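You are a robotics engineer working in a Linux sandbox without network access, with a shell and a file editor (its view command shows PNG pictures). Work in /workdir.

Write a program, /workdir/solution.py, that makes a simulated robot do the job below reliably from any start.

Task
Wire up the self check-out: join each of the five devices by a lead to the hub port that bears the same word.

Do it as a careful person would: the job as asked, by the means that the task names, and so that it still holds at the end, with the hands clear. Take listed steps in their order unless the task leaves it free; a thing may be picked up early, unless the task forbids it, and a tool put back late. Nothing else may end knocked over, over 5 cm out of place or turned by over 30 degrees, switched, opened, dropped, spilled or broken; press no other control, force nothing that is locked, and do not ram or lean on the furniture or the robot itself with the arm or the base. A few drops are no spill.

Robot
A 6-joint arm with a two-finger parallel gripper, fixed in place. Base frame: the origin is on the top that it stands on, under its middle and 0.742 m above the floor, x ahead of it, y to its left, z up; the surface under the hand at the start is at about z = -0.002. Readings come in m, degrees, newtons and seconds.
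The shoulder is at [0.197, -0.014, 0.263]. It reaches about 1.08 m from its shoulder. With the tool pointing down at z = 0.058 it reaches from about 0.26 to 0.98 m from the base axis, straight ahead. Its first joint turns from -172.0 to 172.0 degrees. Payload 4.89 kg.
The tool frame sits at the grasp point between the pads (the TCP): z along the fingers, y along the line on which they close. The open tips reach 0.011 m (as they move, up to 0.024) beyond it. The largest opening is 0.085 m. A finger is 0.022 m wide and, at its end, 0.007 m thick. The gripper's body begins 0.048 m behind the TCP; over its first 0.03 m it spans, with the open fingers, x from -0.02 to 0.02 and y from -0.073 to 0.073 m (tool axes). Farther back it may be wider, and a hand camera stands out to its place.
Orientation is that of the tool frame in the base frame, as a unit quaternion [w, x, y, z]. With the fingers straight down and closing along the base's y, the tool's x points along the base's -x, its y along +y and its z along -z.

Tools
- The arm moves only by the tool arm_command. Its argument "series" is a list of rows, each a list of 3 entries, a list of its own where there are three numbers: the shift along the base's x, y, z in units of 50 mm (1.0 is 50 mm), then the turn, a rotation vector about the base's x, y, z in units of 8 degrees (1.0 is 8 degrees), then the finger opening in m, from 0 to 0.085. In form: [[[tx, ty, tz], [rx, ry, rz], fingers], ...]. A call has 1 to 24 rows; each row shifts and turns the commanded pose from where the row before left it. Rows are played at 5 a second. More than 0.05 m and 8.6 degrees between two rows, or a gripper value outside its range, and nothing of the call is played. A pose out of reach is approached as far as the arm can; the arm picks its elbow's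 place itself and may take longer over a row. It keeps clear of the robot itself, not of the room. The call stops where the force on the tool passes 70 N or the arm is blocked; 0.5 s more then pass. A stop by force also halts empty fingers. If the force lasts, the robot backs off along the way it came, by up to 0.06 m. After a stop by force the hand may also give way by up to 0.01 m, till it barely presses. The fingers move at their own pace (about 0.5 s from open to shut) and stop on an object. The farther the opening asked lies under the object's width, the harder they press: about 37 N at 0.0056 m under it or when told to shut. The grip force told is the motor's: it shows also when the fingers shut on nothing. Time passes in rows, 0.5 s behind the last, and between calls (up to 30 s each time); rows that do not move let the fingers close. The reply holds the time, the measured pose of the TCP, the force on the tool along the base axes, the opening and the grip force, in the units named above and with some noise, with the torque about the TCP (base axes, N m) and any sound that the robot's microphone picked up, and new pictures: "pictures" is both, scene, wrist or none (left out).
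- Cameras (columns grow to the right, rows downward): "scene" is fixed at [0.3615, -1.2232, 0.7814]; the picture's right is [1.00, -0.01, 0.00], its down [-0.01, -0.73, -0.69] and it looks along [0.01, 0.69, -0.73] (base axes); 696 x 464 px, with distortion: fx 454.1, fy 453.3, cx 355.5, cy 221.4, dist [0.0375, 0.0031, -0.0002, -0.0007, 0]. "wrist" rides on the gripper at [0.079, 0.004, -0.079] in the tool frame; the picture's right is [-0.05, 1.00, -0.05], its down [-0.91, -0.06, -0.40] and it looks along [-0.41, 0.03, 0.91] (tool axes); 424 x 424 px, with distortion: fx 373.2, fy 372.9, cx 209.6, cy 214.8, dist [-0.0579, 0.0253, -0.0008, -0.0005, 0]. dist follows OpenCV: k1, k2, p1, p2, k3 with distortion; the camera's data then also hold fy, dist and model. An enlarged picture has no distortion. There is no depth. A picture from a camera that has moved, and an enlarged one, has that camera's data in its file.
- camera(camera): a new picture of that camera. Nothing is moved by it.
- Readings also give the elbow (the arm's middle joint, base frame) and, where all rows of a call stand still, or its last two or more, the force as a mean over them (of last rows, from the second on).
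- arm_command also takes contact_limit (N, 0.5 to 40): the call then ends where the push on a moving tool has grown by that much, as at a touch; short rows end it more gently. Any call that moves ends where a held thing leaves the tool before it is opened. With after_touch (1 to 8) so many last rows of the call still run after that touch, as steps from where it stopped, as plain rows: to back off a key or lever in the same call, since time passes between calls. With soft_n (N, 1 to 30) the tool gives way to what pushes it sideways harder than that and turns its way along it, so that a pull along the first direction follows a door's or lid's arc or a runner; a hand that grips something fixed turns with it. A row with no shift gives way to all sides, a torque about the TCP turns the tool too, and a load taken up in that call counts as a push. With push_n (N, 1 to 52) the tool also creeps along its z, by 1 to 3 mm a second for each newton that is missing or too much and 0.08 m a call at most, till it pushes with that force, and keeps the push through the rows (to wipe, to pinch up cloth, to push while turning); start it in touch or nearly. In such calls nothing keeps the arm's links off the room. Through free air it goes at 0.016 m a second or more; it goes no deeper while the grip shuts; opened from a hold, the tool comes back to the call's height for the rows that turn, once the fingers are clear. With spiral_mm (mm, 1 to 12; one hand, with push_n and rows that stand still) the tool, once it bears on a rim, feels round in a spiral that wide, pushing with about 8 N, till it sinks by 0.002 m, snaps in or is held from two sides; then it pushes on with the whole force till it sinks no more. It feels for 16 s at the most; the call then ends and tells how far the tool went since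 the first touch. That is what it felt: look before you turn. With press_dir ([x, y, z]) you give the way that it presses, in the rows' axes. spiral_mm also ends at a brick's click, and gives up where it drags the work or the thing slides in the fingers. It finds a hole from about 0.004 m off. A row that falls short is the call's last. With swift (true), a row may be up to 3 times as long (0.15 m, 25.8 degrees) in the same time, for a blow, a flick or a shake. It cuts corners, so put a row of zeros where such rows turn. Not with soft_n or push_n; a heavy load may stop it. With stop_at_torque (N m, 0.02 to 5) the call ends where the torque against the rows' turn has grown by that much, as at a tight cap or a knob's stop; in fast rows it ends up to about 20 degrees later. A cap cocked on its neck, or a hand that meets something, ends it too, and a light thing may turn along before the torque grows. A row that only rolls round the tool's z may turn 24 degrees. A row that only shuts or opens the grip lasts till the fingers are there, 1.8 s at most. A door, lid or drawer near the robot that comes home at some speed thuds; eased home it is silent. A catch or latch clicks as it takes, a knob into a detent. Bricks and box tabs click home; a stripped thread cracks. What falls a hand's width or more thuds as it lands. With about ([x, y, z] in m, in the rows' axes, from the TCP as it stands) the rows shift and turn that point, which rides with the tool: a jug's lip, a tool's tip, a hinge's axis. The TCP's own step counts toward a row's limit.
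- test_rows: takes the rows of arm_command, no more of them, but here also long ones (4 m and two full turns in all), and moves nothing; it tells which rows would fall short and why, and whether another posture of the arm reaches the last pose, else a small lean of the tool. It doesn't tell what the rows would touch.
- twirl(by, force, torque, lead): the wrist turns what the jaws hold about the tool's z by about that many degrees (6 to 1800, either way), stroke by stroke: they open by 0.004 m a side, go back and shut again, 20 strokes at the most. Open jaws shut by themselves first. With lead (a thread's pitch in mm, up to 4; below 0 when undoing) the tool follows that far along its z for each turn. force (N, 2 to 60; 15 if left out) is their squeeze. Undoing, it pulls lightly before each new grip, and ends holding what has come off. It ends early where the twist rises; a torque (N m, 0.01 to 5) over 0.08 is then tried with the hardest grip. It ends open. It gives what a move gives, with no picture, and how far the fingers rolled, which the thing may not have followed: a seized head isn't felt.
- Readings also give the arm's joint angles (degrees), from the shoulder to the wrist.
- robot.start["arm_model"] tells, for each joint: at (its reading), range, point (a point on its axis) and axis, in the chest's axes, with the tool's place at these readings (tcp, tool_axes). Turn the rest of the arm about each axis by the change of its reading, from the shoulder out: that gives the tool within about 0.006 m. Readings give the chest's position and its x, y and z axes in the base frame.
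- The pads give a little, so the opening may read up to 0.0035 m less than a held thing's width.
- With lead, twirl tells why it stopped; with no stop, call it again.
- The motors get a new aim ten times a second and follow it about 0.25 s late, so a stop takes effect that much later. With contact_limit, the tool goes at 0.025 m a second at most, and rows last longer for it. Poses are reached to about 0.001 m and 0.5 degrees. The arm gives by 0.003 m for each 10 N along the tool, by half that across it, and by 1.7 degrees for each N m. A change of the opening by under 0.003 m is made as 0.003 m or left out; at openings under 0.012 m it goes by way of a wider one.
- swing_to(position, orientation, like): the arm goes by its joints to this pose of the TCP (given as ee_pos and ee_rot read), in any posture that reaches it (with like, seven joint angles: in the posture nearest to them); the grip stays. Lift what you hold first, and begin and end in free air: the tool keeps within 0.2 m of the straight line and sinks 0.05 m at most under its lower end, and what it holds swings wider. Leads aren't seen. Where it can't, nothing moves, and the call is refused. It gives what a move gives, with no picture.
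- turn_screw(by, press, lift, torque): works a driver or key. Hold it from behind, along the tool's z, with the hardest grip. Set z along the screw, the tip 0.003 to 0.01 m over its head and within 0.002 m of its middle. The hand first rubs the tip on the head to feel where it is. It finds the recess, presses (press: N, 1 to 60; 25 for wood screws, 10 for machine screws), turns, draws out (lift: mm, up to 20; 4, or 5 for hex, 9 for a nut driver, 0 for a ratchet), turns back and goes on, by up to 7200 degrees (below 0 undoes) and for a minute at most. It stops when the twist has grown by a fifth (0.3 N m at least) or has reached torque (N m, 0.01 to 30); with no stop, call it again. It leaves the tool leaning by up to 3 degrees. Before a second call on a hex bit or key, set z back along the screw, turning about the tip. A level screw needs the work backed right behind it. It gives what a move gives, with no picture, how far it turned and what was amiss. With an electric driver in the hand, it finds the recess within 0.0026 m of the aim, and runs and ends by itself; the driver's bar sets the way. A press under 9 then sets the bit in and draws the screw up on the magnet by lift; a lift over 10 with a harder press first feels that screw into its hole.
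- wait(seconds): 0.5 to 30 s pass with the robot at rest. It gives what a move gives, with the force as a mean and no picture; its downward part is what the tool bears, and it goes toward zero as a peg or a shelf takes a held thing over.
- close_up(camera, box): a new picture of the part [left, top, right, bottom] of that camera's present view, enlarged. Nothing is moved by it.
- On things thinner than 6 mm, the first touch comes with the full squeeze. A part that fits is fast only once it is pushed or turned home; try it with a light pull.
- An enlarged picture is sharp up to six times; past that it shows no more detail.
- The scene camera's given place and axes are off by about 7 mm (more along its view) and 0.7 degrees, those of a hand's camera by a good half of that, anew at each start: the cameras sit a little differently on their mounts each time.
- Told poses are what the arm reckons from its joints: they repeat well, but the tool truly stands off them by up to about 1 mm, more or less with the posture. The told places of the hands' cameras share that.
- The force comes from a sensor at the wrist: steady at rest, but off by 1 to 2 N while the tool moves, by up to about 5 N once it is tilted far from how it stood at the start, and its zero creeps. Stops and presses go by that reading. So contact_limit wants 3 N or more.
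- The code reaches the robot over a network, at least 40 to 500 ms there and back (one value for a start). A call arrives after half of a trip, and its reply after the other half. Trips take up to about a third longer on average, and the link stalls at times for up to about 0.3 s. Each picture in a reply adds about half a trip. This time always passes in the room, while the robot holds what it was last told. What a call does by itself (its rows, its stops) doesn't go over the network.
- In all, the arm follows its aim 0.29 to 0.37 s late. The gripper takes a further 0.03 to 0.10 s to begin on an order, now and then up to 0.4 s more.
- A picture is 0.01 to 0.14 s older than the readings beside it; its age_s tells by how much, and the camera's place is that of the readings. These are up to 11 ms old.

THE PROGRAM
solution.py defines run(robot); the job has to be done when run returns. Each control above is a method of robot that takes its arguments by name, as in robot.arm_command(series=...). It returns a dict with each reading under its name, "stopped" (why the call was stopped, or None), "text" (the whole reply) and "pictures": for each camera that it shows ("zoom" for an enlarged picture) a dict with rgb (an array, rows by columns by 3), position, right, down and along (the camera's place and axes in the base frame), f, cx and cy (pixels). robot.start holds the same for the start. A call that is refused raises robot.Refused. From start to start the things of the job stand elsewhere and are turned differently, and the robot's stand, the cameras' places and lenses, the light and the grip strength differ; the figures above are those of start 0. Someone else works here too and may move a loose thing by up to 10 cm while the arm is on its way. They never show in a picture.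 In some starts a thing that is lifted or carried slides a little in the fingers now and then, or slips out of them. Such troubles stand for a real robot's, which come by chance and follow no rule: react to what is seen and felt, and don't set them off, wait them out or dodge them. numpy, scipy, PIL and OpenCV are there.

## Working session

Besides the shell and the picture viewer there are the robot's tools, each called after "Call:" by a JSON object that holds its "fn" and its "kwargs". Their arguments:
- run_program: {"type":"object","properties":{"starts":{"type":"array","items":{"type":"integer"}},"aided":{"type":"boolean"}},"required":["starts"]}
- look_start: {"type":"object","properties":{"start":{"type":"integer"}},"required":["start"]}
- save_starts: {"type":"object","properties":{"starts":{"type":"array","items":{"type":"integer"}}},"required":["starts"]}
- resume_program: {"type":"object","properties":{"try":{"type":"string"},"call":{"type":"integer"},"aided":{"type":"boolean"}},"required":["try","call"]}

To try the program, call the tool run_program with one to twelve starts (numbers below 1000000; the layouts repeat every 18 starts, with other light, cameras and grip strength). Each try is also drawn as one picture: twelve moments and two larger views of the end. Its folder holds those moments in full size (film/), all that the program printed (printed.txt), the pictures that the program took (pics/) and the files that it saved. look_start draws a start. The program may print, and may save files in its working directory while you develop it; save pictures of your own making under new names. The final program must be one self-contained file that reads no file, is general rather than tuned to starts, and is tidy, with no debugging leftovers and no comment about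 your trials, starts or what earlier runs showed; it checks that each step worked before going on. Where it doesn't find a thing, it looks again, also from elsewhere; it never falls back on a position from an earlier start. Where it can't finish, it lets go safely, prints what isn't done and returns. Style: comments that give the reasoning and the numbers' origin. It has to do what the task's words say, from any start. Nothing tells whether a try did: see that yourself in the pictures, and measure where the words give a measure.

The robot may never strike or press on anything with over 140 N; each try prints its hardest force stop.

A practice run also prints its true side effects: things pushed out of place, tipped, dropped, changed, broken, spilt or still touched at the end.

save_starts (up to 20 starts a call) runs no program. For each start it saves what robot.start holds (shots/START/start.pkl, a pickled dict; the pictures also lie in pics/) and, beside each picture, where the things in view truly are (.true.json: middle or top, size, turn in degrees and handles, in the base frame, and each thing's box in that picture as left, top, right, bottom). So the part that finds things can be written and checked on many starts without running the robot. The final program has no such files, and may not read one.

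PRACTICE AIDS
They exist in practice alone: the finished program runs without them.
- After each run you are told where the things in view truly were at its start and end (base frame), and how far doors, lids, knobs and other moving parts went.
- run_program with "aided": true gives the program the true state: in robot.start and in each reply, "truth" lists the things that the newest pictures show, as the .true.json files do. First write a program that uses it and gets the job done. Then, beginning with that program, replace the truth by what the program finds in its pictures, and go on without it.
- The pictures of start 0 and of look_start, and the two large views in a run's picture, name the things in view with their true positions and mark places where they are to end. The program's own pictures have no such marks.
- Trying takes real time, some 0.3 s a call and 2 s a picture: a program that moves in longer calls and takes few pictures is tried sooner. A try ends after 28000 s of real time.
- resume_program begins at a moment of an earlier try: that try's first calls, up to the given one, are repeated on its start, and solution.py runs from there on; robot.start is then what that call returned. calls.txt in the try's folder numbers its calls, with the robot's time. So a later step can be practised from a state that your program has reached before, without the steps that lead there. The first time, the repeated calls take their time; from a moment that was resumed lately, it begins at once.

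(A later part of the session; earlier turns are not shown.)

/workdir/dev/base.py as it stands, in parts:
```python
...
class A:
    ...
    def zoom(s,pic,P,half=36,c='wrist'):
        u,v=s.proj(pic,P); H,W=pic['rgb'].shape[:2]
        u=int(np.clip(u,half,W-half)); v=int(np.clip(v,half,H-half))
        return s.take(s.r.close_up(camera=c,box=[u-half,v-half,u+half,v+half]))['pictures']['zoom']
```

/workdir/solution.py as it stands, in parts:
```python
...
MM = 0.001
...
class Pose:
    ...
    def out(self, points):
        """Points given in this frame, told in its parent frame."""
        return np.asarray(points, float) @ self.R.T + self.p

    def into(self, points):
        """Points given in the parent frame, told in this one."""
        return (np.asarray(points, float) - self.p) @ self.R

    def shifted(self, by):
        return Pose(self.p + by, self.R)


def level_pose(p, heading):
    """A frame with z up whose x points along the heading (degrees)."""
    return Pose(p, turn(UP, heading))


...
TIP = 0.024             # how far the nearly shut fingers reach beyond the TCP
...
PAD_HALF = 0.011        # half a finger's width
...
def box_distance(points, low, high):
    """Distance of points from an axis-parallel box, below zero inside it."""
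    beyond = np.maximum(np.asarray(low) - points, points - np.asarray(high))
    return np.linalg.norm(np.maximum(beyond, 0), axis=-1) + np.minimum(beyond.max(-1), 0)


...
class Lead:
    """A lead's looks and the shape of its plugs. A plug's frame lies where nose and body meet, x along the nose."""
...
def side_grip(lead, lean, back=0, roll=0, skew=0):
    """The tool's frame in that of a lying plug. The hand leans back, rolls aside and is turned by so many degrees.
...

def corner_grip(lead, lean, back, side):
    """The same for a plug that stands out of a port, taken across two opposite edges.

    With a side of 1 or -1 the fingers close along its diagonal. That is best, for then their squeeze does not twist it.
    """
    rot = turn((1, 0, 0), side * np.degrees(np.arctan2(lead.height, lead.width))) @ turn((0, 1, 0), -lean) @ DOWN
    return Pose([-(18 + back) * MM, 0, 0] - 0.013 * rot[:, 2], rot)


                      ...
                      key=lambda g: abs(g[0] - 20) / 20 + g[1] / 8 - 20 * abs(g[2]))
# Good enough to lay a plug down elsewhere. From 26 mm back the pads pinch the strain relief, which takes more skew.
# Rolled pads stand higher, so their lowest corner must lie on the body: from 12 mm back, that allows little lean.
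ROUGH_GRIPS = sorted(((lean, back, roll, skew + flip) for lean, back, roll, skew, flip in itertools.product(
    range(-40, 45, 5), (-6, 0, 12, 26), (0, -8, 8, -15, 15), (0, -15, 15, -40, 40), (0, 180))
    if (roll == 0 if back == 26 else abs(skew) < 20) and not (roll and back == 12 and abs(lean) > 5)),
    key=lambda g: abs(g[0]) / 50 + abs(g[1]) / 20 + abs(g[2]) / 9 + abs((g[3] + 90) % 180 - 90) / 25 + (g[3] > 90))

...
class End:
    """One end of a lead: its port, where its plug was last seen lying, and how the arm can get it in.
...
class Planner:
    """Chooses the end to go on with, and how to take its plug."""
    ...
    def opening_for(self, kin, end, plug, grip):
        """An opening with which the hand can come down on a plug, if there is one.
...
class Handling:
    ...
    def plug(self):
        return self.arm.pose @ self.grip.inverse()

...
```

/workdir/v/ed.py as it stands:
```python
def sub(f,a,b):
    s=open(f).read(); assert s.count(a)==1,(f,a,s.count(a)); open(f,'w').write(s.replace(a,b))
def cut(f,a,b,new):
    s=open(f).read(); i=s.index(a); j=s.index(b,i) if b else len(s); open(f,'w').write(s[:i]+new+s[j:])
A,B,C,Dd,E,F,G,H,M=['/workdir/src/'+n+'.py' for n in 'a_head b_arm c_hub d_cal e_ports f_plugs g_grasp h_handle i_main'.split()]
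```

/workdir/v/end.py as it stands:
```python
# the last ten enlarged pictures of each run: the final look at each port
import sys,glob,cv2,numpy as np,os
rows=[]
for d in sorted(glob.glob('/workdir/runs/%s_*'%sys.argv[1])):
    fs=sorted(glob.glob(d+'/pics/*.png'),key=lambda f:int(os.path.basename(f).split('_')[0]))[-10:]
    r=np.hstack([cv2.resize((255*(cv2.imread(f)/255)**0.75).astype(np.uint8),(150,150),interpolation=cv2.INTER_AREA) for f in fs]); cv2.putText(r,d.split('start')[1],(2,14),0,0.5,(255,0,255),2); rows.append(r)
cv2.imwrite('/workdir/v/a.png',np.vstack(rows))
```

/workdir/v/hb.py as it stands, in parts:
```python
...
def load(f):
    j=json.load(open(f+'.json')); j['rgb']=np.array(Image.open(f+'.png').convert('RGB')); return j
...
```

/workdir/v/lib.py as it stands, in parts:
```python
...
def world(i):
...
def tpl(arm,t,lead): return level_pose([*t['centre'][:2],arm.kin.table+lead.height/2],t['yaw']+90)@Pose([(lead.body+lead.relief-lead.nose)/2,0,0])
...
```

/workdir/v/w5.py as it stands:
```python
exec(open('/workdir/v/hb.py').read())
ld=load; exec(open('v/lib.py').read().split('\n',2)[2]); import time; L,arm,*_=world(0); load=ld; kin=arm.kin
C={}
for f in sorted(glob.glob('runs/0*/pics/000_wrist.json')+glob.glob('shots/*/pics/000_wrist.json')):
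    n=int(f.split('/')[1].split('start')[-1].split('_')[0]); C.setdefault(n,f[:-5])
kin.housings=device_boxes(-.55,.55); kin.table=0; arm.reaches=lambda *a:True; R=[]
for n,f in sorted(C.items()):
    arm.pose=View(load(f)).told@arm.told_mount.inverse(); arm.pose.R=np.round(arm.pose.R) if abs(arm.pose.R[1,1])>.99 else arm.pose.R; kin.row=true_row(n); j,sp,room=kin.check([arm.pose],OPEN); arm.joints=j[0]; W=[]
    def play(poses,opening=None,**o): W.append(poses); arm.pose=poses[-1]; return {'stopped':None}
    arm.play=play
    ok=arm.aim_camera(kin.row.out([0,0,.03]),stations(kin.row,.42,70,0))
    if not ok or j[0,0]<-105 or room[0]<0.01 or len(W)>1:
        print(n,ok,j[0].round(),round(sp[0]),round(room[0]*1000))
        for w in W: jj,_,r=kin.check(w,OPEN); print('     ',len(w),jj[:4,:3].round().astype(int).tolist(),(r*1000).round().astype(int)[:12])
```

Call:
{"fn": "run_program", "kwargs": {"starts": [52012,55000,56008,57016]}}

```text
start 52012: the program ran to its end; ended at 853 s after 903 calls; force stops 0; side effects: none; picture: runs/050_start52012/film.png
truly, at the start (base frame, m): grey lead middle [0.769, -0.269, -0.007]; grey plug middle [0.744, -0.357, -0.004], turned -171.0 degrees; grey plug middle [0.807, -0.313, -0.004], turned 168.0 degrees; black lead middle [0.701, -0.299, -0.006]; black plug middle [0.622, -0.43, -0.004], turned -115.0 degrees; black plug middle [0.917, -0.307, -0.004], turned -145.0 degrees; yellow lead middle [0.386, -0.234, -0.007]; yellow plug middle [0.59, -0.369, -0.003], turned 159.0 degrees; yellow plug middle [0.086, -0.329, -0.003], turned 133.0 degrees; blue lead middle [0.403, -0.269, -0.007]; blue plug middle [0.482, -0.342, -0.003], turned 127.0 degrees; blue plug middle [0.272, -0.378,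 -0.003], turned 173.0 degrees; red lead middle [0.398, -0.291, -0.007]; red plug middle [0.447, -0.335, -0.004], turned -176.0 degrees; red plug middle [0.367, -0.368, -0.004], turned -180.0 degrees
truly, at the end (base frame, m): grey lead middle [0.7, -0.366, 0.024]; grey plug middle [0.64, -0.43, 0.03], turned 180.0 degrees; grey plug middle [0.762, -0.429, 0.03], turned -179.0 degrees; black lead middle [0.746, -0.318, 0.005]; black plug middle [0.593, -0.43, 0.03], turned -180.0 degrees; black plug middle [0.902, -0.428, 0.029], turned -179.0 degrees; yellow lead middle [0.341, -0.289, 0.002]; yellow plug middle [0.546, -0.432, 0.029], turned -178.0 degrees; yellow plug middle [0.127, -0.434, 0.03], turned 180.0 degrees; blue lead middle [0.367, -0.336, 0.007]; blue plug middle [0.5, -0.432, 0.03], turned -180.0 degrees; blue plug middle [0.245, -0.435, 0.03], turned -180.0 degrees; red lead middle [0.4, -0.375, 0.026]; red plug middle [0.453, -0.433, 0.03], turned -179.0 degrees; red plug middle [0.349, -0.433, 0.03], turned 180.0 degrees
the black lead at the hub: the fingers shut on nothing
the black lead at the hub: the fingers shut on nothing
All five leads are plugged in at both ends.

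start 55000: the program ran to its end; ended at 788 s after 711 calls; force stops 0; side effects: none; picture: runs/050_start55000/film.png
truly, at the start (base frame, m): grey lead middle [0.769, -0.269, -0.007]; grey plug middle [0.744, -0.357, -0.004], turned -171.0 degrees; grey plug middle [0.807, -0.313, -0.004], turned 168.0 degrees; black lead middle [0.701, -0.299, -0.006]; black plug middle [0.622, -0.43, -0.004], turned -115.0 degrees; black plug middle [0.917, -0.307, -0.004], turned -145.0 degrees; yellow lead middle [0.386, -0.234, -0.007]; yellow plug middle [0.59, -0.369, -0.003], turned 159.0 degrees; yellow plug middle [0.086, -0.329, -0.003], turned 133.0 degrees; blue lead middle [0.403, -0.269, -0.007]; blue plug middle [0.482, -0.342, -0.003], turned 127.0 degrees; blue plug middle [0.272, -0.378, -0.003], turned 173.0 degrees; red lead middle [0.398, -0.291, -0.007]; red plug middle [0.447, -0.335, -0.004], turned -176.0 degrees; red plug middle [0.367, -0.368, -0.004], turned -180.0 degrees
truly, at the end (base frame, m): grey lead middle [0.7, -0.366, 0.024]; grey plug middle [0.64, -0.43, 0.03], turned -180.0 degrees; grey plug middle [0.762, -0.429, 0.03], turned -179.0 degrees; black lead middle [0.745, -0.318, 0.004]; black plug middle [0.593, -0.43, 0.03], turned -179.0 degrees; black plug middle [0.902, -0.429, 0.029], turned -180.0 degrees; yellow lead middle [0.341, -0.29, 0.002]; yellow plug middle [0.546, -0.432, 0.029], turned -178.0 degrees; yellow plug middle [0.127, -0.435, 0.03], turned 180.0 degrees; blue lead middle [0.368, -0.336, 0.007]; blue plug middle [0.5, -0.433, 0.03], turned 180.0 degrees; blue plug middle [0.245, -0.435, 0.03], turned 180.0 degrees; red lead middle [0.4, -0.375, 0.025]; red plug middle [0.453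, -0.434, 0.03], turned -179.0 degrees; red plug middle [0.349, -0.433, 0.03], turned 180.0 degrees
the black lead at the hub: the fingers shut on nothing
the black lead at the hub: the fingers shut on nothing
All five leads are plugged in at both ends.

start 56008: the program ran to its end; ended at 743 s after 667 calls; force stops 0; side effects: none; picture: runs/050_start56008/film.png
truly, at the start (base frame, m): grey lead middle [0.769, -0.269, -0.007]; grey plug middle [0.744, -0.357, -0.004], turned -171.0 degrees; grey plug middle [0.807, -0.313, -0.004], turned 168.0 degrees; black lead middle [0.701, -0.299, -0.006]; black plug middle [0.622, -0.43, -0.004], turned -115.0 degrees; black plug middle [0.917, -0.307, -0.004], turned -145.0 degrees; yellow lead middle [0.386, -0.234, -0.007]; yellow plug middle [0.59, -0.369, -0.003], turned 159.0 degrees; yellow plug middle [0.086, -0.329, -0.003], turned 133.0 degrees; blue lead middle [0.403, -0.269, -0.007]; blue plug middle [0.482, -0.342, -0.003], turned 127.0 degrees; blue plug middle [0.272, -0.378, -0.003], turned 173.0 degrees; red lead middle [0.398, -0.291, -0.007]; red plug middle [0.447, -0.335, -0.004], turned -176.0 degrees; red plug middle [0.367, -0.368, -0.004], turned -180.0 degrees
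truly, at the end (base frame, m): grey lead middle [0.7, -0.366, 0.024]; grey plug middle [0.64, -0.43, 0.03], turned 180.0 degrees; grey plug middle [0.762, -0.429, 0.03], turned -180.0 degrees; black lead middle [0.747, -0.318, 0.005]; black plug middle [0.593, -0.43, 0.03], turned -179.0 degrees; black plug middle [0.902, -0.429, 0.029], turned -180.0 degrees; yellow lead middle [0.34, -0.29, 0.002]; yellow plug middle [0.546, -0.432, 0.029], turned -177.0 degrees; yellow plug middle [0.127, -0.435, 0.03], turned -179.0 degrees; blue lead middle [0.367, -0.336, 0.007]; blue plug middle [0.5, -0.433, 0.03], turned -180.0 degrees; blue plug middle [0.245, -0.435, 0.03], turned -180.0 degrees; red lead middle [0.4, -0.375, 0.025]; red plug middle [0.453, -0.434, 0.03], turned -179.0 degrees; red plug middle [0.349, -0.433, 0.029], turned 180.0 degrees
the black lead at the hub: the fingers shut on nothing
the black lead at the hub: the fingers shut on nothing
All five leads are plugged in at both ends.

start 57016: the program ran to its end; ended at 730 s after 627 calls; force stops 0; side effects: none; picture: runs/050_start57016/film.png
truly, at the start (base frame, m): grey lead middle [0.769, -0.269, -0.007]; grey plug middle [0.744, -0.356, -0.004], turned -171.0 degrees; grey plug middle [0.807, -0.313, -0.004], turned 168.0 degrees; black lead middle [0.701, -0.298, -0.006]; black plug middle [0.622, -0.43, -0.004], turned -114.0 degrees; black plug middle [0.917, -0.307, -0.004], turned -145.0 degrees; yellow lead middle [0.386, -0.234, -0.007]; yellow plug middle [0.59, -0.369, -0.003], turned 159.0 degrees; yellow plug middle [0.086, -0.329, -0.003], turned 133.0 degrees; blue lead middle [0.403, -0.268, -0.007]; blue plug middle [0.482, -0.342, -0.003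], turned 127.0 degrees; blue plug middle [0.272, -0.378, -0.003], turned 174.0 degrees; red lead middle [0.398, -0.291, -0.007]; red plug middle [0.447, -0.335, -0.004], turned -176.0 degrees; red plug middle [0.367, -0.368, -0.004], turned -180.0 degrees
truly, at the end (base frame, m): grey lead middle [0.7, -0.365, 0.024]; grey plug middle [0.64, -0.429, 0.03], turned 179.0 degrees; grey plug middle [0.762, -0.429, 0.03], turned -180.0 degrees; black lead middle [0.746, -0.318, 0.005]; black plug middle [0.593, -0.43, 0.03], turned -179.0 degrees; black plug middle [0.902, -0.428, 0.03], turned -180.0 degrees; yellow lead middle [0.341, -0.289, 0.002]; yellow plug middle [0.547, -0.432, 0.03], turned -179.0 degrees; blue lead middle [0.367, -0.336, 0.007]; blue plug middle [0.5, -0.433, 0.03], turned 180.0 degrees; blue plug middle [0.245, -0.435, 0.03], turned -180.0 degrees; red lead middle [0.4, -0.375, 0.026]; red plug middle [0.453, -0.433, 0.03], turned -179.0 degrees; red plug middle [0.349, -0.433, 0.03], turned 180.0 degrees
All five leads are plugged in at both ends.
```

```bash
cd /workdir && export OMP_NUM_THREADS=1 && cp solution.py /tmp/solution_050.py && cat > v/s21.py <<'E'
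exec(open('v/s14.py').read().split('def one')[0])
def bite(lead,g):
    pts=g.out([(x,0,z) for x in np.linspace(-PAD_HALF,PAD_HALF,12) for z in TIP-np.arange(0,8)*MM])
    return -box_distance(pts,lead.middle-lead.half,lead.middle+lead.half).min()/MM
L,arm,ports,sc,T=world(10); kin=arm.kin; row=kin.row; lead=Lead('black',sc)
P=sorted([tpl(arm,t,lead) for t in T if t['name'].startswith('black')],key=lambda P:-row.into(P.p)[1])[1]
e=End(kin,lead,ports[3][1],ports[3][1]); pl=Planner(kin,[e])
for dx,da in ((0,0),(-1,-2),(-2,-4),(-3,-5)):
    p=P.shifted(row.R[:,0]*dx*MM)@level_pose([0,0,0],da)
    print(dx,da,[(c,round(float(bite(lead,side_grip(lead,*c))),1)) for c in ROUGH_GRIPS if pl.opening_for(kin,e,p,side_grip(lead,*c))][:5])
for n,c in (('blue',(25,0,-15,-15)),('black',(10,0,15,0)),('red',(5,0,15,0)),('red',(15,0,15,15)),('black',(-25,0,8,-15)),('black',(30,12,-15,-15))):
    l=Lead(n,1); print(n,c,bite(l,side_grip(l,*c)).round(1))
E
python3 v/s21.py; python3 - <<'E'
import glob,json,numpy as np,os,cv2
ims=[]
for r in ('55000','56008'):
    fs=sorted(glob.glob(f'/workdir/runs/050_start{r}/pics/*zoom.png'),key=lambda f:int(os.path.basename(f).split('_')[0]))
    fs=[f for f in fs if json.load(open(f[:-4]+'.json'))['position'][2]<0.17 and int(os.path.basename(f).split('_')[0])>300][-9:-5]
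    ims+=[cv2.resize((255*(cv2.imread(f)/255)**0.6).astype(np.uint8),(180,180),interpolation=cv2.INTER_AREA) for f in fs]
cv2.imwrite('/workdir/v/a.png',np.hstack(ims))
E
```

```text
0 0 []
-1 -2 [((40, 26, 0, -15), -5.6), ((-40, 26, 0, 165), -5.6)]
-2 -4 [((35, 26, 0, -15), -4.4), ((40, 26, 0, -15), -5.6)]
-3 -5 [((40, 12, 0, -15), 2.6), ((30, 26, 0, -15), -3.2), ((35, 26, 0, -15), -4.4), ((40, 26, 0, -15), -5.6), ((40, 0, -15, -15), 4.5)]
blue (25, 0, -15, -15) 6.1
black (10, 0, 15, 0) 4.4
red (5, 0, 15, 0) 5.6
red (15, 0, 15, 15) 4.8
black (-25, 0, 8, -15) 5.1
black (30, 12, -15, -15) 0.0
```

View /workdir/v/a.png

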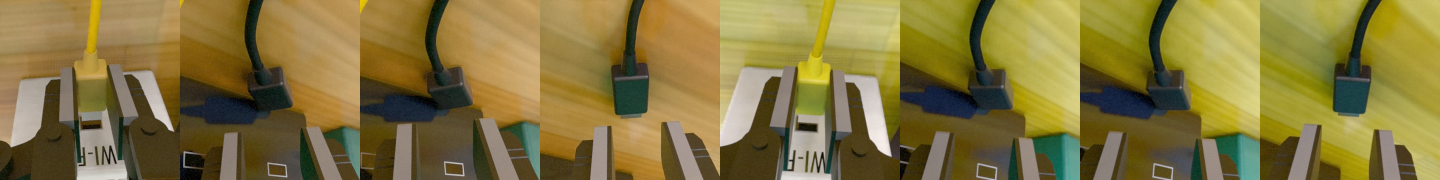

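```bash
cd /workdir && export OMP_NUM_THREADS=1 && python3 - <<'E'
exec(open('v/ed.py').read())
s=open(G).read()
a=s.index("# Good enough to lay a plug down elsewhere."); b=s.index("    key=lambda g: abs(g[0]) / 50")
s=s[:a]+'''# Good enough to lay a plug down elsewhere.
ROUGH_GRIPS = sorted((grip for grip in itertools.product(
    range(-40, 45, 5), (-6, 0, 12, 26), (0, -8, 8, -15, 15), (0, 180, -15, 165, 15, 195, -40, 140, 40, 220))
    if takes_hold(*grip)),
'''+s[b:]
s=s.replace('''def corner_grip(''','''def takes_hold(lean, back, roll, skew):
    """Do the pads of a side grip get a hold? From 26 mm back they pinch the strain relief, which takes more skew.

    A roll lifts them, and a lean toward the cord lifts their front ends. Far back, that brings them over the plug.
    """
    toward_cord, aside = (lean, skew) if skew < 90 else (-lean, skew - 180)
    if back >= 26:
        return roll == 0 and toward_cord <= 15
    return abs(aside) < 20 and (back < 12 or roll == 0 or toward_cord <= 5)


def corner_grip(''')
open(G,'w').write(s)
E
cat src/*.py > solution.py; python3 -c "import solution"; awk 'length>120' solution.py | wc -l; python3 v/s14.py | sed 's/ t .*//' | diff <(sed 's/ t .*//' /tmp/s14_t.txt) - ; python3 v/w1.py | grep -c -v -E " 0/300.* 0/200.* 0/25.* 0/25.* 0/25"; python3 v/w5.py | grep -v "^ " | grep -c -v True; cp solution.py /tmp/solution_051.py; python3 -c "print([n+(k-n)%18 for k,n in zip((10,10,13,5,11,9,3,14,0,8,15,4,1,2,6,7,12,16,17,10),range(61000,99000,1000))])"
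```

```text
0
0
0
[61012, 62002, 63013, 64013, 65009, 66015, 67017, 68000, 69012, 70010, 71007, 72004, 73009, 74000, 75012, 76003, 77016, 78010, 79001, 80002]
```

```bash
cd /workdir && cat src/*.py | diff - solution.py && echo same && wc solution.py && python3 -c "import ast;ast.parse(open('solution.py').read())" && diff solution.py /tmp/solution_051.py && echo same051
```

```text
same
  1905  12825 100656 solution.py
same051
```

Call:
{"fn": "run_program", "kwargs": {"starts": [61012,62002,63013,64013,65009,66015,67017,68000,69012,70010,71007,72004]}}

```text
start 61012: the program ran to its end; ended at 846 s after 728 calls; force stops 0; side effects: none; picture: runs/051_start61012/film.png
truly, at the start (base frame, m): grey lead middle [0.769, -0.269, -0.007]; grey plug middle [0.744, -0.356, -0.004], turned -171.0 degrees; grey plug middle [0.807, -0.313, -0.004], turned 168.0 degrees; black lead middle [0.701, -0.298, -0.006]; black plug middle [0.622, -0.43, -0.004], turned -114.0 degrees; black plug middle [0.917, -0.307, -0.004], turned -145.0 degrees; yellow lead middle [0.386, -0.234, -0.007]; yellow plug middle [0.59, -0.369, -0.003], turned 159.0 degrees; yellow plug middle [0.086, -0.329, -0.003], turned 133.0 degrees; blue lead middle [0.403, -0.268, -0.007]; blue plug middle [0.482, -0.342, -0.003], turned 127.0 degrees; blue plug middle [0.272, -0.378, -0.003], turned 174.0 degrees; red lead middle [0.398, -0.291, -0.007]; red plug middle [0.447, -0.335, -0.004], turned -176.0 degrees; red plug middle [0.367, -0.368, -0.004], turned -180.0 degrees
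truly, at the end (base frame, m): grey lead middle [0.7, -0.365, 0.024]; grey plug middle [0.64, -0.43, 0.03], turned -180.0 degrees; grey plug middle [0.762, -0.429, 0.03], turned -180.0 degrees; black lead middle [0.746, -0.317, 0.005]; black plug middle [0.593, -0.429, 0.03], turned -178.0 degrees; black plug middle [0.902, -0.428, 0.029], turned -180.0 degrees; yellow lead middle [0.34, -0.29, 0.002]; yellow plug middle [0.546, -0.432, 0.029], turned -178.0 degrees; yellow plug middle [0.127, -0.435, 0.03], turned -180.0 degrees; blue lead middle [0.367, -0.336, 0.006]; blue plug middle [0.5, -0.433, 0.03], turned -180.0 degrees; blue plug middle [0.245, -0.435, 0.029], turned -180.0 degrees; red lead middle [0.4, -0.374, 0.026]; red plug middle [0.453, -0.432, 0.03], turned -179.0 degrees; red plug middle [0.349, -0.433, 0.03], turned 180.0 degrees
the black lead at the hub: the fingers shut on nothing
the black lead at the hub: the fingers shut on nothing
All five leads are plugged in at both ends.

start 62002: the program ran to its end; ended at 915 s after 654 calls; force stops 0; side effects: none; picture: runs/051_start62002/film.png
truly, at the start (base frame, m): grey lead middle [0.769, -0.269, -0.007]; grey plug middle [0.744, -0.356, -0.004], turned -171.0 degrees; grey plug middle [0.807, -0.313, -0.004], turned 168.0 degrees; black lead middle [0.701, -0.298, -0.006]; black plug middle [0.622, -0.43, -0.004], turned -114.0 degrees; black plug middle [0.917, -0.307, -0.004], turned -145.0 degrees; yellow lead middle [0.386, -0.234, -0.007]; yellow plug middle [0.59, -0.369, -0.003], turned 159.0 degrees; yellow plug middle [0.086, -0.329, -0.003], turned 133.0 degrees; blue lead middle [0.403, -0.268, -0.007]; blue plug middle [0.482, -0.342, -0.003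], turned 127.0 degrees; blue plug middle [0.272, -0.378, -0.003], turned 174.0 degrees; red lead middle [0.398, -0.291, -0.007]; red plug middle [0.447, -0.335, -0.004], turned -176.0 degrees; red plug middle [0.367, -0.368, -0.004], turned -180.0 degrees
truly, at the end (base frame, m): grey lead middle [0.7, -0.365, 0.021]; grey plug middle [0.641, -0.429, 0.029], turned 179.0 degrees; grey plug middle [0.762, -0.429, 0.029], turned -180.0 degrees; black lead middle [0.746, -0.318, 0.004]; black plug middle [0.593, -0.43, 0.029], turned -179.0 degrees; black plug middle [0.902, -0.428, 0.03], turned -180.0 degrees; yellow lead middle [0.341, -0.289, 0.002]; yellow plug middle [0.547, -0.432, 0.029], turned -179.0 degrees; yellow plug middle [0.127, -0.435, 0.03], turned -180.0 degrees; blue lead middle [0.367, -0.336, 0.007]; blue plug middle [0.5, -0.432, 0.03], turned -180.0 degrees; blue plug middle [0.245, -0.435, 0.03], turned -180.0 degrees; red lead middle [0.4, -0.375, 0.026]; red plug middle [0.453, -0.433, 0.03], turned -180.0 degrees; red plug middle [0.349, -0.433, 0.03], turned 180.0 degrees
the black lead at the hub: the plug slipped out of the fingers
All five leads are plugged in at both ends.

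start 63013: the program ran to its end; ended at 976 s after 722 calls; force stops 0; side effects: none; picture: runs/051_start63013/film.png
truly, at the start (base frame, m): grey lead middle [0.667, -0.387, -0.006]; grey plug middle [0.659, -0.452, -0.003], turned -129.0 degrees; grey plug middle [0.74, -0.433, -0.003], turned -162.0 degrees; black lead middle [0.714, -0.378, -0.006]; black plug middle [0.533, -0.436, -0.003], turned -176.0 degrees; black plug middle [0.853, -0.523, -0.003], turned 167.0 degrees; yellow lead middle [0.299, -0.205, -0.006]; yellow plug middle [0.529, -0.318, -0.002], turned -163.0 degrees; yellow plug middle [0.07, -0.382, -0.002], turned 160.0 degrees; blue lead middle [0.4, -0.344, -0.005]; blue plug middle [0.466, -0.475, -0.002], turned 133.0 degrees; blue plug middle [0.245, -0.391, -0.002], turned 155.0 degrees; red lead middle [0.428, -0.411, -0.006]; red plug middle [0.375, -0.46, -0.002], turned 94.0 degrees; red plug middle [0.371, -0.402, -0.002], turned 133.0 degrees
truly, at the end (base frame, m): grey lead middle [0.656, -0.452, 0.025]; grey plug middle [0.587, -0.507, 0.032], turned 172.0 degrees; grey plug middle [0.705, -0.524, 0.032], turned 171.0 degrees; black lead middle [0.716, -0.413, 0.007]; black plug middle [0.54, -0.5, 0.032], turned 172.0 degrees; black plug middle [0.843, -0.545, 0.032], turned 171.0 degrees; yellow lead middle [0.297, -0.32, 0.004]; yellow plug middle [0.492, -0.495, 0.032], turned 172.0 degrees; blue lead middle [0.328, -0.37, 0.009]; blue plug middle [0.444, -0.487, 0.033], turned 171.0 degrees; blue plug middle [0.193, -0.45, 0.033], turned 172.0 degrees; red lead middle [0.355, -0.414, 0.028]; red plug middle [0.396, -0.481, 0.033], turned 171.0 degrees; red plug middle [0.296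, -0.465, 0.033], turned 172.0 degrees
All five leads are plugged in at both ends.

start 64013: the program ran to its end; ended at 1176 s after 712 calls; force stops 0; side effects: none; picture: runs/051_start64013/film.png
truly, at the start (base frame, m): grey lead middle [0.703, -0.315, -0.001]; grey plug middle [0.669, -0.386, -0.001], turned -159.0 degrees; grey plug middle [0.779, -0.367, 0.0], turned -160.0 degrees; black lead middle [0.779, -0.335, -0.004]; black plug middle [0.595, -0.411, -0.001], turned 164.0 degrees; black plug middle [0.894, -0.46, -0.001], turned 146.0 degrees; yellow lead middle [0.298, -0.202, -0.004]; yellow plug middle [0.496, -0.369, 0.0], turned 171.0 degrees; yellow plug middle [0.087, -0.297, 0.0], turned -153.0 degrees; blue lead middle [0.32, -0.249, -0.004]; blue plug middle [0.47, -0.348, 0.0], turned -171.0 degrees; blue plug middle [0.176, -0.332, 0.0], turned -172.0 degrees; red lead middle [0.309, -0.354, -0.004]; red plug middle [0.377, -0.397, 0.0], turned -156.0 degrees; red plug middle [0.294, -0.419, 0.0], turned -147.0 degrees
truly, at the end (base frame, m): grey lead middle [0.682, -0.4, 0.029]; grey plug middle [0.619, -0.462, 0.033], turned 177.0 degrees; grey plug middle [0.739, -0.467, 0.034], turned 178.0 degrees; black lead middle [0.725, -0.357, 0.008]; black plug middle [0.572, -0.459, 0.033], turned 178.0 degrees; black plug middle [0.879, -0.474, 0.033], turned 178.0 degrees; yellow lead middle [0.327, -0.306, 0.005]; yellow plug middle [0.524, -0.459, 0.033], turned 178.0 degrees; yellow plug middle [0.105, -0.44, 0.033], turned 178.0 degrees; blue lead middle [0.36, -0.354, 0.01]; blue plug middle [0.478, -0.457, 0.033], turned 177.0 degrees; blue plug middle [0.223, -0.447, 0.033], turned 178.0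 degrees; red lead middle [0.381, -0.394, 0.03]; red plug middle [0.43, -0.456, 0.033], turned 178.0 degrees; red plug middle [0.327, -0.45, 0.034], turned 177.0 degrees
All five leads are plugged in at both ends.

start 65009: the program ran to its end; ended at 884 s after 697 calls; force stops 0; side effects: none; picture: runs/051_start65009/film.png
truly, at the start (base frame, m): grey lead middle [0.184, -0.344, -0.001]; grey plug middle [0.265, -0.38, 0.002], turned -77.0 degrees; grey plug middle [0.228, -0.266, 0.002], turned -64.0 degrees; black lead middle [0.164, -0.276, -0.001]; black plug middle [0.297, -0.403, 0.002], turned -89.0 degrees; black plug middle [0.249, -0.202, 0.002], turned -142.0 degrees; yellow lead middle [0.149, -0.647, 0.0]; yellow plug middle [0.309, -0.517, 0.003], turned -113.0 degrees; yellow plug middle [0.236, -0.886, 0.003], turned -97.0 degrees; blue lead middle [0.187, -0.653, 0.001]; blue plug middle [0.228, -0.545, 0.003], turned -51.0 degrees; blue plug middle [0.343, -0.721, 0.003], turned -69.0 degrees; red lead middle [0.295, -0.622, -0.001]; red plug middle [0.353, -0.589, 0.003], turned -99.0 degrees; red plug middle [0.36, -0.643, 0.003], turned -71.0 degrees
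truly, at the end (base frame, m): grey lead middle [0.315, -0.319, 0.033]; grey plug middle [0.382, -0.377, 0.037], turned -88.0 degrees; grey plug middle [0.379, -0.259, 0.037], turned -89.0 degrees; black lead middle [0.269, -0.275, 0.011]; black plug middle [0.383, -0.426, 0.037], turned -89.0 degrees; black plug middle [0.376, -0.119, 0.036], turned -90.0 degrees; yellow lead middle [0.28, -0.659, 0.009]; yellow plug middle [0.387, -0.474, 0.037], turned -89.0 degrees; yellow plug middle [0.397, -0.894, 0.037], turned -89.0 degrees; blue lead middle [0.297, -0.638, 0.013]; blue plug middle [0.388, -0.522, 0.037], turned -88.0 degrees; blue plug middle [0.395, -0.776, 0.037], turned -89.0 degrees; red lead middle [0.33, -0.623, 0.033]; red plug middle [0.39, -0.57, 0.037], turned -88.0 degrees; red plug middle [0.391, -0.672, 0.038], turned -89.0 degrees
All five leads are plugged in at both ends.

start 66015: the program ran to its end; ended at 821 s after 733 calls; force stops 0; side effects: none; picture: runs/051_start66015/film.png
truly, at the start (base frame, m): grey lead middle [0.218, -0.328, -0.004]; grey plug middle [0.289, -0.348, -0.001], turned -55.0 degrees; grey plug middle [0.265, -0.254, -0.001], turned -72.0 degrees; black lead middle [0.146, -0.224, -0.004]; black plug middle [0.214, -0.425, -0.001], turned -113.0 degrees; black plug middle [0.262, -0.085, -0.001], turned -124.0 degrees; yellow lead middle [0.092, -0.71, -0.004]; yellow plug middle [0.225, -0.503, 0.0], turned -89.0 degrees; yellow plug middle [0.244, -0.966, 0.0], turned -122.0 degrees; blue lead middle [0.085, -0.693, -0.004]; blue plug middle [0.176, -0.575, 0.0], turned -83.0 degrees; blue plug middle [0.186, -0.731, 0.0], turned -43.0 degrees; red lead middle [0.194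, -0.649, -0.004]; red plug middle [0.252, -0.598, 0.0], turned -88.0 degrees; red plug middle [0.255, -0.696, 0.0], turned -88.0 degrees
truly, at the end (base frame, m): grey lead middle [0.224, -0.323, 0.027]; grey plug middle [0.29, -0.382, 0.034], turned -89.0 degrees; grey plug middle [0.287, -0.262, 0.034], turned -89.0 degrees; black lead middle [0.221, -0.325, 0.027]; black plug middle [0.285, -0.123, 0.033], turned -87.0 degrees; black plug middle [0.291, -0.429, 0.034], turned -89.0 degrees; yellow lead middle [0.156, -0.689, 0.005]; yellow plug middle [0.294, -0.477, 0.034], turned -89.0 degrees; yellow plug middle [0.301, -0.897, 0.033], turned -89.0 degrees; blue lead middle [0.2, -0.654, 0.011]; blue plug middle [0.294, -0.525, 0.034], turned -89.0 degrees; blue plug middle [0.3, -0.779, 0.034], turned -88.0 degrees; red lead middle [0.237, -0.624, 0.03]; red plug middle [0.296, -0.572, 0.034], turned -89.0 degrees; red plug middle [0.297, -0.675, 0.034], turned -89.0 degrees
All five leads are plugged in at both ends.

start 67017: the program ran to its end; ended at 832 s after 661 calls; force stops 0; side effects: none; picture: runs/051_start67017/film.png
truly, at the start (base frame, m): grey lead middle [0.706, -0.464, -0.006]; grey plug middle [0.629, -0.464, -0.003], turned 121.0 degrees; grey plug middle [0.66, -0.518, -0.003], turned 99.0 degrees; black lead middle [0.715, -0.395, -0.006]; black plug middle [0.549, -0.464, -0.003], turned 150.0 degrees; black plug middle [0.807, -0.545, -0.003], turned 158.0 degrees; yellow lead middle [0.312, -0.27, -0.006]; yellow plug middle [0.495, -0.438, -0.002], turned 160.0 degrees; yellow plug middle [0.097, -0.332, -0.002], turned -172.0 degrees; blue lead middle [0.34, -0.263, -0.004]; blue plug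 middle [0.452, -0.37, -0.002], turned -172.0 degrees; blue plug middle [0.209, -0.363, -0.002], turned 169.0 degrees; red lead middle [0.316, -0.324, -0.006]; red plug middle [0.364, -0.386, -0.003], turned -179.0 degrees; red plug middle [0.276, -0.382, -0.003], turned -170.0 degrees
truly, at the end (base frame, m): grey lead middle [0.619, -0.502, 0.026]; grey plug middle [0.548, -0.552, 0.032], turned 167.0 degrees; grey plug middle [0.663, -0.579, 0.032], turned 167.0 degrees; black lead middle [0.669, -0.472, 0.005]; black plug middle [0.501, -0.541, 0.031], turned 167.0 degrees; black plug middle [0.8, -0.611, 0.032], turned 167.0 degrees; yellow lead middle [0.272, -0.391, 0.01]; yellow plug middle [0.454, -0.532, 0.032], turned 167.0 degrees; yellow plug middle [0.045, -0.436, 0.032], turned 166.0 degrees; blue lead middle [0.308, -0.4, 0.008]; blue plug middle [0.407, -0.521, 0.032], turned 167.0 degrees; blue plug middle [0.16, -0.464, 0.032], turned 167.0 degrees; red lead middle [0.323, -0.441, 0.024]; red plug middle [0.36, -0.511, 0.032], turned 167.0 degrees; red plug middle [0.261, -0.487, 0.032], turned 167.0 degrees
All five leads are plugged in at both ends.

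start 68000: the program ran to its end; ended at 1004 s after 695 calls; force stops 0; side effects: none; picture: runs/051_start68000/film.png
truly, at the start (base frame, m): grey lead middle [0.212, -0.368, 0.001]; grey plug middle [0.287, -0.412, 0.004], turned -78.0 degrees; grey plug middle [0.264, -0.299, 0.004], turned -79.0 degrees; black lead middle [0.137, -0.401, 0.001]; black plug middle [0.296, -0.496, 0.004], turned -36.0 degrees; black plug middle [0.174, -0.23, 0.004], turned -68.0 degrees; yellow lead middle [0.112, -0.707, 0.001]; yellow plug middle [0.142, -0.568, 0.005], turned -133.0 degrees; yellow plug middle [0.332, -0.885, 0.005], turned -95.0 degrees; blue lead middle [0.217, -0.669, 0.002]; blue plug middle [0.318, -0.55, 0.005], turned -93.0 degrees; blue plug middle [0.321, -0.805, 0.005], turned -102.0 degrees; red lead middle [0.221, -0.743, 0.002]; red plug middle [0.226, -0.658, 0.005], turned -35.0 degrees; red plug middle [0.279, -0.731, 0.005], turned -22.0 degrees
truly, at the end (base frame, m): grey lead middle [0.27, -0.361, 0.033]; grey plug middle [0.337, -0.418, 0.038], turned -87.0 degrees; grey plug middle [0.329, -0.296, 0.038], turned -87.0 degrees; black lead middle [0.221, -0.3, 0.014]; black plug middle [0.34, -0.464, 0.038], turned -86.0 degrees; black plug middle [0.321, -0.157, 0.038], turned -86.0 degrees; yellow lead middle [0.215, -0.735, 0.01]; yellow plug middle [0.345, -0.511, 0.038], turned -87.0 degrees; yellow plug middle [0.37, -0.93, 0.038], turned -86.0 degrees; blue lead middle [0.26, -0.691, 0.015]; blue plug middle [0.348, -0.557, 0.038], turned -87.0 degrees; blue plug middle [0.364, -0.812, 0.038], turned -86.0 degrees; red lead middle [0.297, -0.66, 0.033]; red plug middle [0.351, -0.603, 0.038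], turned -86.0 degrees; red plug middle [0.357, -0.708, 0.038], turned -86.0 degrees
All five leads are plugged in at both ends.

start 69012: the program ran to its end; ended at 1022 s after 618 calls; force stops 0; side effects: none; picture: runs/051_start69012/film.png
truly, at the start (base frame, m): grey lead middle [0.33, -0.25, 0.001]; grey plug middle [0.395, -0.307, 0.004], turned -95.0 degrees; grey plug middle [0.392, -0.221, 0.004], turned -117.0 degrees; black lead middle [0.248, -0.232, 0.001]; black plug middle [0.327, -0.394, 0.004], turned -102.0 degrees; black plug middle [0.397, -0.094, 0.004], turned -88.0 degrees; yellow lead middle [0.33, -0.689, 0.001]; yellow plug middle [0.438, -0.431, 0.004], turned -58.0 degrees; yellow plug middle [0.489, -0.922, 0.004], turned -98.0 degrees; blue lead middle [0.349, -0.699, 0.002]; blue plug middle [0.347, -0.53, 0.004], turned -48.0 degrees; blue plug middle [0.49, -0.728, 0.004], turned -36.0 degrees; red lead middle [0.408, -0.613, 0.001]; red plug middle [0.434, -0.546, 0.004], turned -58.0 degrees; red plug middle [0.465, -0.594, 0.004], turned -25.0 degrees
truly, at the end (base frame, m): grey lead middle [0.4, -0.299, 0.032]; grey plug middle [0.475, -0.344, 0.038], turned -78.0 degrees; grey plug middle [0.449, -0.226, 0.038], turned -78.0 degrees; black lead middle [0.347, -0.263, 0.013]; black plug middle [0.485, -0.39, 0.038], turned -78.0 degrees; black plug middle [0.42, -0.089, 0.038], turned -78.0 degrees; yellow lead middle [0.402, -0.662, 0.009]; yellow plug middle [0.497, -0.436, 0.038], turned -78.0 degrees; yellow plug middle [0.585, -0.846, 0.038], turned -78.0 degrees; blue lead middle [0.439, -0.626, 0.015]; blue plug middle [0.507, -0.482, 0.038], turned -78.0 degrees; blue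 plug middle [0.562, -0.731, 0.038], turned -78.0 degrees; red lead middle [0.471, -0.591, 0.034]; red plug middle [0.517, -0.528, 0.038], turned -78.0 degrees; red plug middle [0.538, -0.629, 0.038], turned -78.0 degrees
All five leads are plugged in at both ends.

start 70010: the program ran to its end; ended at 1270 s after 873 calls; force stops 1, the hardest at 101 N; side effects: none; picture: runs/051_start70010/film.png
truly, at the start (base frame, m): grey lead middle [0.266, -0.335, -0.003]; grey plug middle [0.35, -0.366, 0.0], turned -99.0 degrees; grey plug middle [0.314, -0.285, 0.0], turned -86.0 degrees; black lead middle [0.231, -0.289, -0.003]; black plug middle [0.352, -0.433, 0.0], turned -86.0 degrees; black plug middle [0.329, -0.129, 0.0], turned -86.0 degrees; yellow lead middle [0.291, -0.736, -0.002]; yellow plug middle [0.383, -0.576, 0.001], turned -94.0 degrees; yellow plug middle [0.489, -0.931, 0.0], turned -99.0 degrees; blue lead middle [0.252, -0.686, -0.001]; blue plug middle [0.365, -0.548, 0.0], turned -81.0 degrees; blue plug middle [0.332, -0.792, 0.001], turned -68.0 degrees; red lead middle [0.373, -0.71, -0.003]; red plug middle [0.403, -0.635, 0.0], turned -57.0 degrees; red plug middle [0.443, -0.724, 0.0], turned -56.0 degrees
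truly, at the end (base frame, m): grey lead middle [0.394, -0.343, 0.027]; grey plug middle [0.462, -0.398, 0.033], turned -87.0 degrees; grey plug middle [0.453, -0.276, 0.033], turned -86.0 degrees; black lead middle [0.346, -0.298, 0.008]; black plug middle [0.465, -0.444, 0.033], turned -86.0 degrees; black plug middle [0.443, -0.137, 0.033], turned -86.0 degrees; yellow lead middle [0.393, -0.722, 0.011]; yellow plug middle [0.471, -0.491, 0.033], turned -86.0 degrees; yellow plug middle [0.5, -0.909, 0.033], turned -86.0 degrees; blue lead middle [0.433, -0.617, 0.025]; blue plug middle [0.473, -0.536, 0.033], turned -88.0 degrees; blue plug middle [0.493, -0.791, 0.033], turned -88.0 degrees; red lead middle [0.423, -0.639, 0.029]; red plug middle [0.478, -0.583, 0.033], turned -86.0 degrees; red plug middle [0.484, -0.688, 0.033], turned -86.0 degrees
the yellow lead at the hub: something holds the plug back
the yellow lead at the hub: a finger came down on something
the yellow lead at the hub: a finger came down on something
the yellow lead at the hub: a finger came down on something
the yellow lead at the hub: a finger came down on something
the arm met something on its way
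All five leads are plugged in at both ends.

start 71007: the program ran to its end; ended at 1152 s after 713 calls; force stops 0; side effects: none; picture: runs/051_start71007/film.png
truly, at the start (base frame, m): grey lead middle [0.151, -0.372, -0.002]; grey plug middle [0.164, -0.45, -0.001], turned -124.0 degrees; grey plug middle [0.253, -0.345, -0.001], turned -84.0 degrees; black lead middle [0.176, -0.301, -0.001]; black plug middle [0.351, -0.434, -0.001], turned -95.0 degrees; black plug middle [0.208, -0.137, -0.001], turned -99.0 degrees; yellow lead middle [0.217, -0.696, -0.004]; yellow plug middle [0.326, -0.453, 0.0], turned -90.0 degrees; yellow plug middle [0.374, -0.871, 0.0], turned -86.0 degrees; blue lead middle [0.306, -0.675, -0.004]; blue plug middle [0.401, -0.558, 0.0], turned -88.0 degrees; blue plug middle [0.424, -0.77, 0.0], turned -80.0 degrees; red lead middle [0.298, -0.679, -0.004]; red plug middle [0.354, -0.646, 0.0], turned -112.0 degrees; red plug middle [0.355, -0.703, 0.0], turned -58.0 degrees
truly, at the end (base frame, m): grey lead middle [0.305, -0.318, 0.026]; grey plug middle [0.38, -0.365, 0.034], turned -81.0 degrees; grey plug middle [0.36, -0.25, 0.034], turned -81.0 degrees; black lead middle [0.253, -0.29, 0.013]; black plug middle [0.387, -0.414, 0.034], turned -81.0 degrees; black plug middle [0.337, -0.111, 0.034], turned -81.0 degrees; yellow lead middle [0.303, -0.709, 0.006]; yellow plug middle [0.398, -0.462, 0.035], turned -80.0 degrees; yellow plug middle [0.467, -0.876, 0.035], turned -81.0 degrees; blue lead middle [0.33, -0.651, 0.011]; blue plug middle [0.406, -0.51, 0.035], turned -80.0 degrees; blue plug middle [0.448, -0.76, 0.035], turned -81.0 degrees; red lead middle [0.363, -0.617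, 0.03]; red plug middle [0.414, -0.558, 0.035], turned -81.0 degrees; red plug middle [0.431, -0.657, 0.035], turned -81.0 degrees
the black lead at its device: the plug slipped out of the fingers
the black lead at the hub: the fingers shut on nothing
the black lead at the hub: the fingers shut on nothing
All five leads are plugged in at both ends.

start 72004: the program ran to its end; ended at 863 s after 676 calls; force stops 0; side effects: none; picture: runs/051_start72004/film.png
truly, at the start (base frame, m): grey lead middle [0.744, -0.429, -0.006]; grey plug middle [0.659, -0.456, -0.003], turned 150.0 degrees; grey plug middle [0.75, -0.499, -0.003], turned 122.0 degrees; black lead middle [0.744, -0.295, -0.005]; black plug middle [0.551, -0.363, -0.003], turned 162.0 degrees; black plug middle [0.896, -0.424, -0.003], turned 174.0 degrees; yellow lead middle [0.408, -0.276, -0.006]; yellow plug middle [0.559, -0.43, -0.003], turned 158.0 degrees; yellow plug middle [0.147, -0.263, -0.003], turned 132.0 degrees; blue lead middle [0.298, -0.364, -0.006]; blue plug middle [0.434, -0.447, -0.003], turned -172.0 degrees; blue plug middle [0.223, -0.464, -0.003], turned -126.0 degrees; red lead middle [0.353, -0.353, -0.006]; red plug middle [0.402, -0.405, -0.003], turned 175.0 degrees; red plug middle [0.325, -0.414, -0.003], turned -152.0 degrees
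truly, at the end (base frame, m): grey lead middle [0.672, -0.486, 0.024]; grey plug middle [0.602, -0.538, 0.031], turned 170.0 degrees; grey plug middle [0.722, -0.559, 0.03], turned 170.0 degrees; black lead middle [0.73, -0.45, 0.007]; black plug middle [0.556, -0.53, 0.031], turned 170.0 degrees; black plug middle [0.86, -0.583, 0.03], turned 170.0 degrees; yellow lead middle [0.344, -0.354, 0.002]; yellow plug middle [0.51, -0.524, 0.031], turned 170.0 degrees; yellow plug middle [0.096, -0.452, 0.031], turned 170.0 degrees; blue lead middle [0.362, -0.399, 0.008]; blue plug middle [0.464, -0.516, 0.03], turned 170.0 degrees; blue plug middle [0.212, -0.473, 0.031], turned 170.0 degrees; red lead middle [0.377, -0.442, 0.026]; red plug middle [0.418, -0.508, 0.031], turned 170.0 degrees; red plug middle [0.315, -0.49, 0.031], turned 170.0 degrees
All five leads are plugged in at both ends.
```

```bash
cd /workdir && export OMP_NUM_THREADS=1 && python3 v/end.py 051; cat runs/051_start70010/printed.txt; grep -n -i -E "stop|force" runs/051_start70010/calls.txt | head -30; wc -l runs/051_start70010/calls.txt; head -5 runs/051_start70010/calls.txt | cut -c1-300
```

```text
the yellow lead at the hub: something holds the plug back
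the yellow lead at the hub: a finger came down on something
the yellow lead at the hub: a finger came down on something
the yellow lead at the hub: a finger came down on something
the yellow lead at the hub: a finger came down on something
the arm met something on its way
All five leads are plugged in at both ends.
873 runs/051_start70010/calls.txt
1 0.2 s camera
2 0.5 s camera
3 0.9 s camera
4 2.6 s test_rows
5 4.5 s arm_command
```

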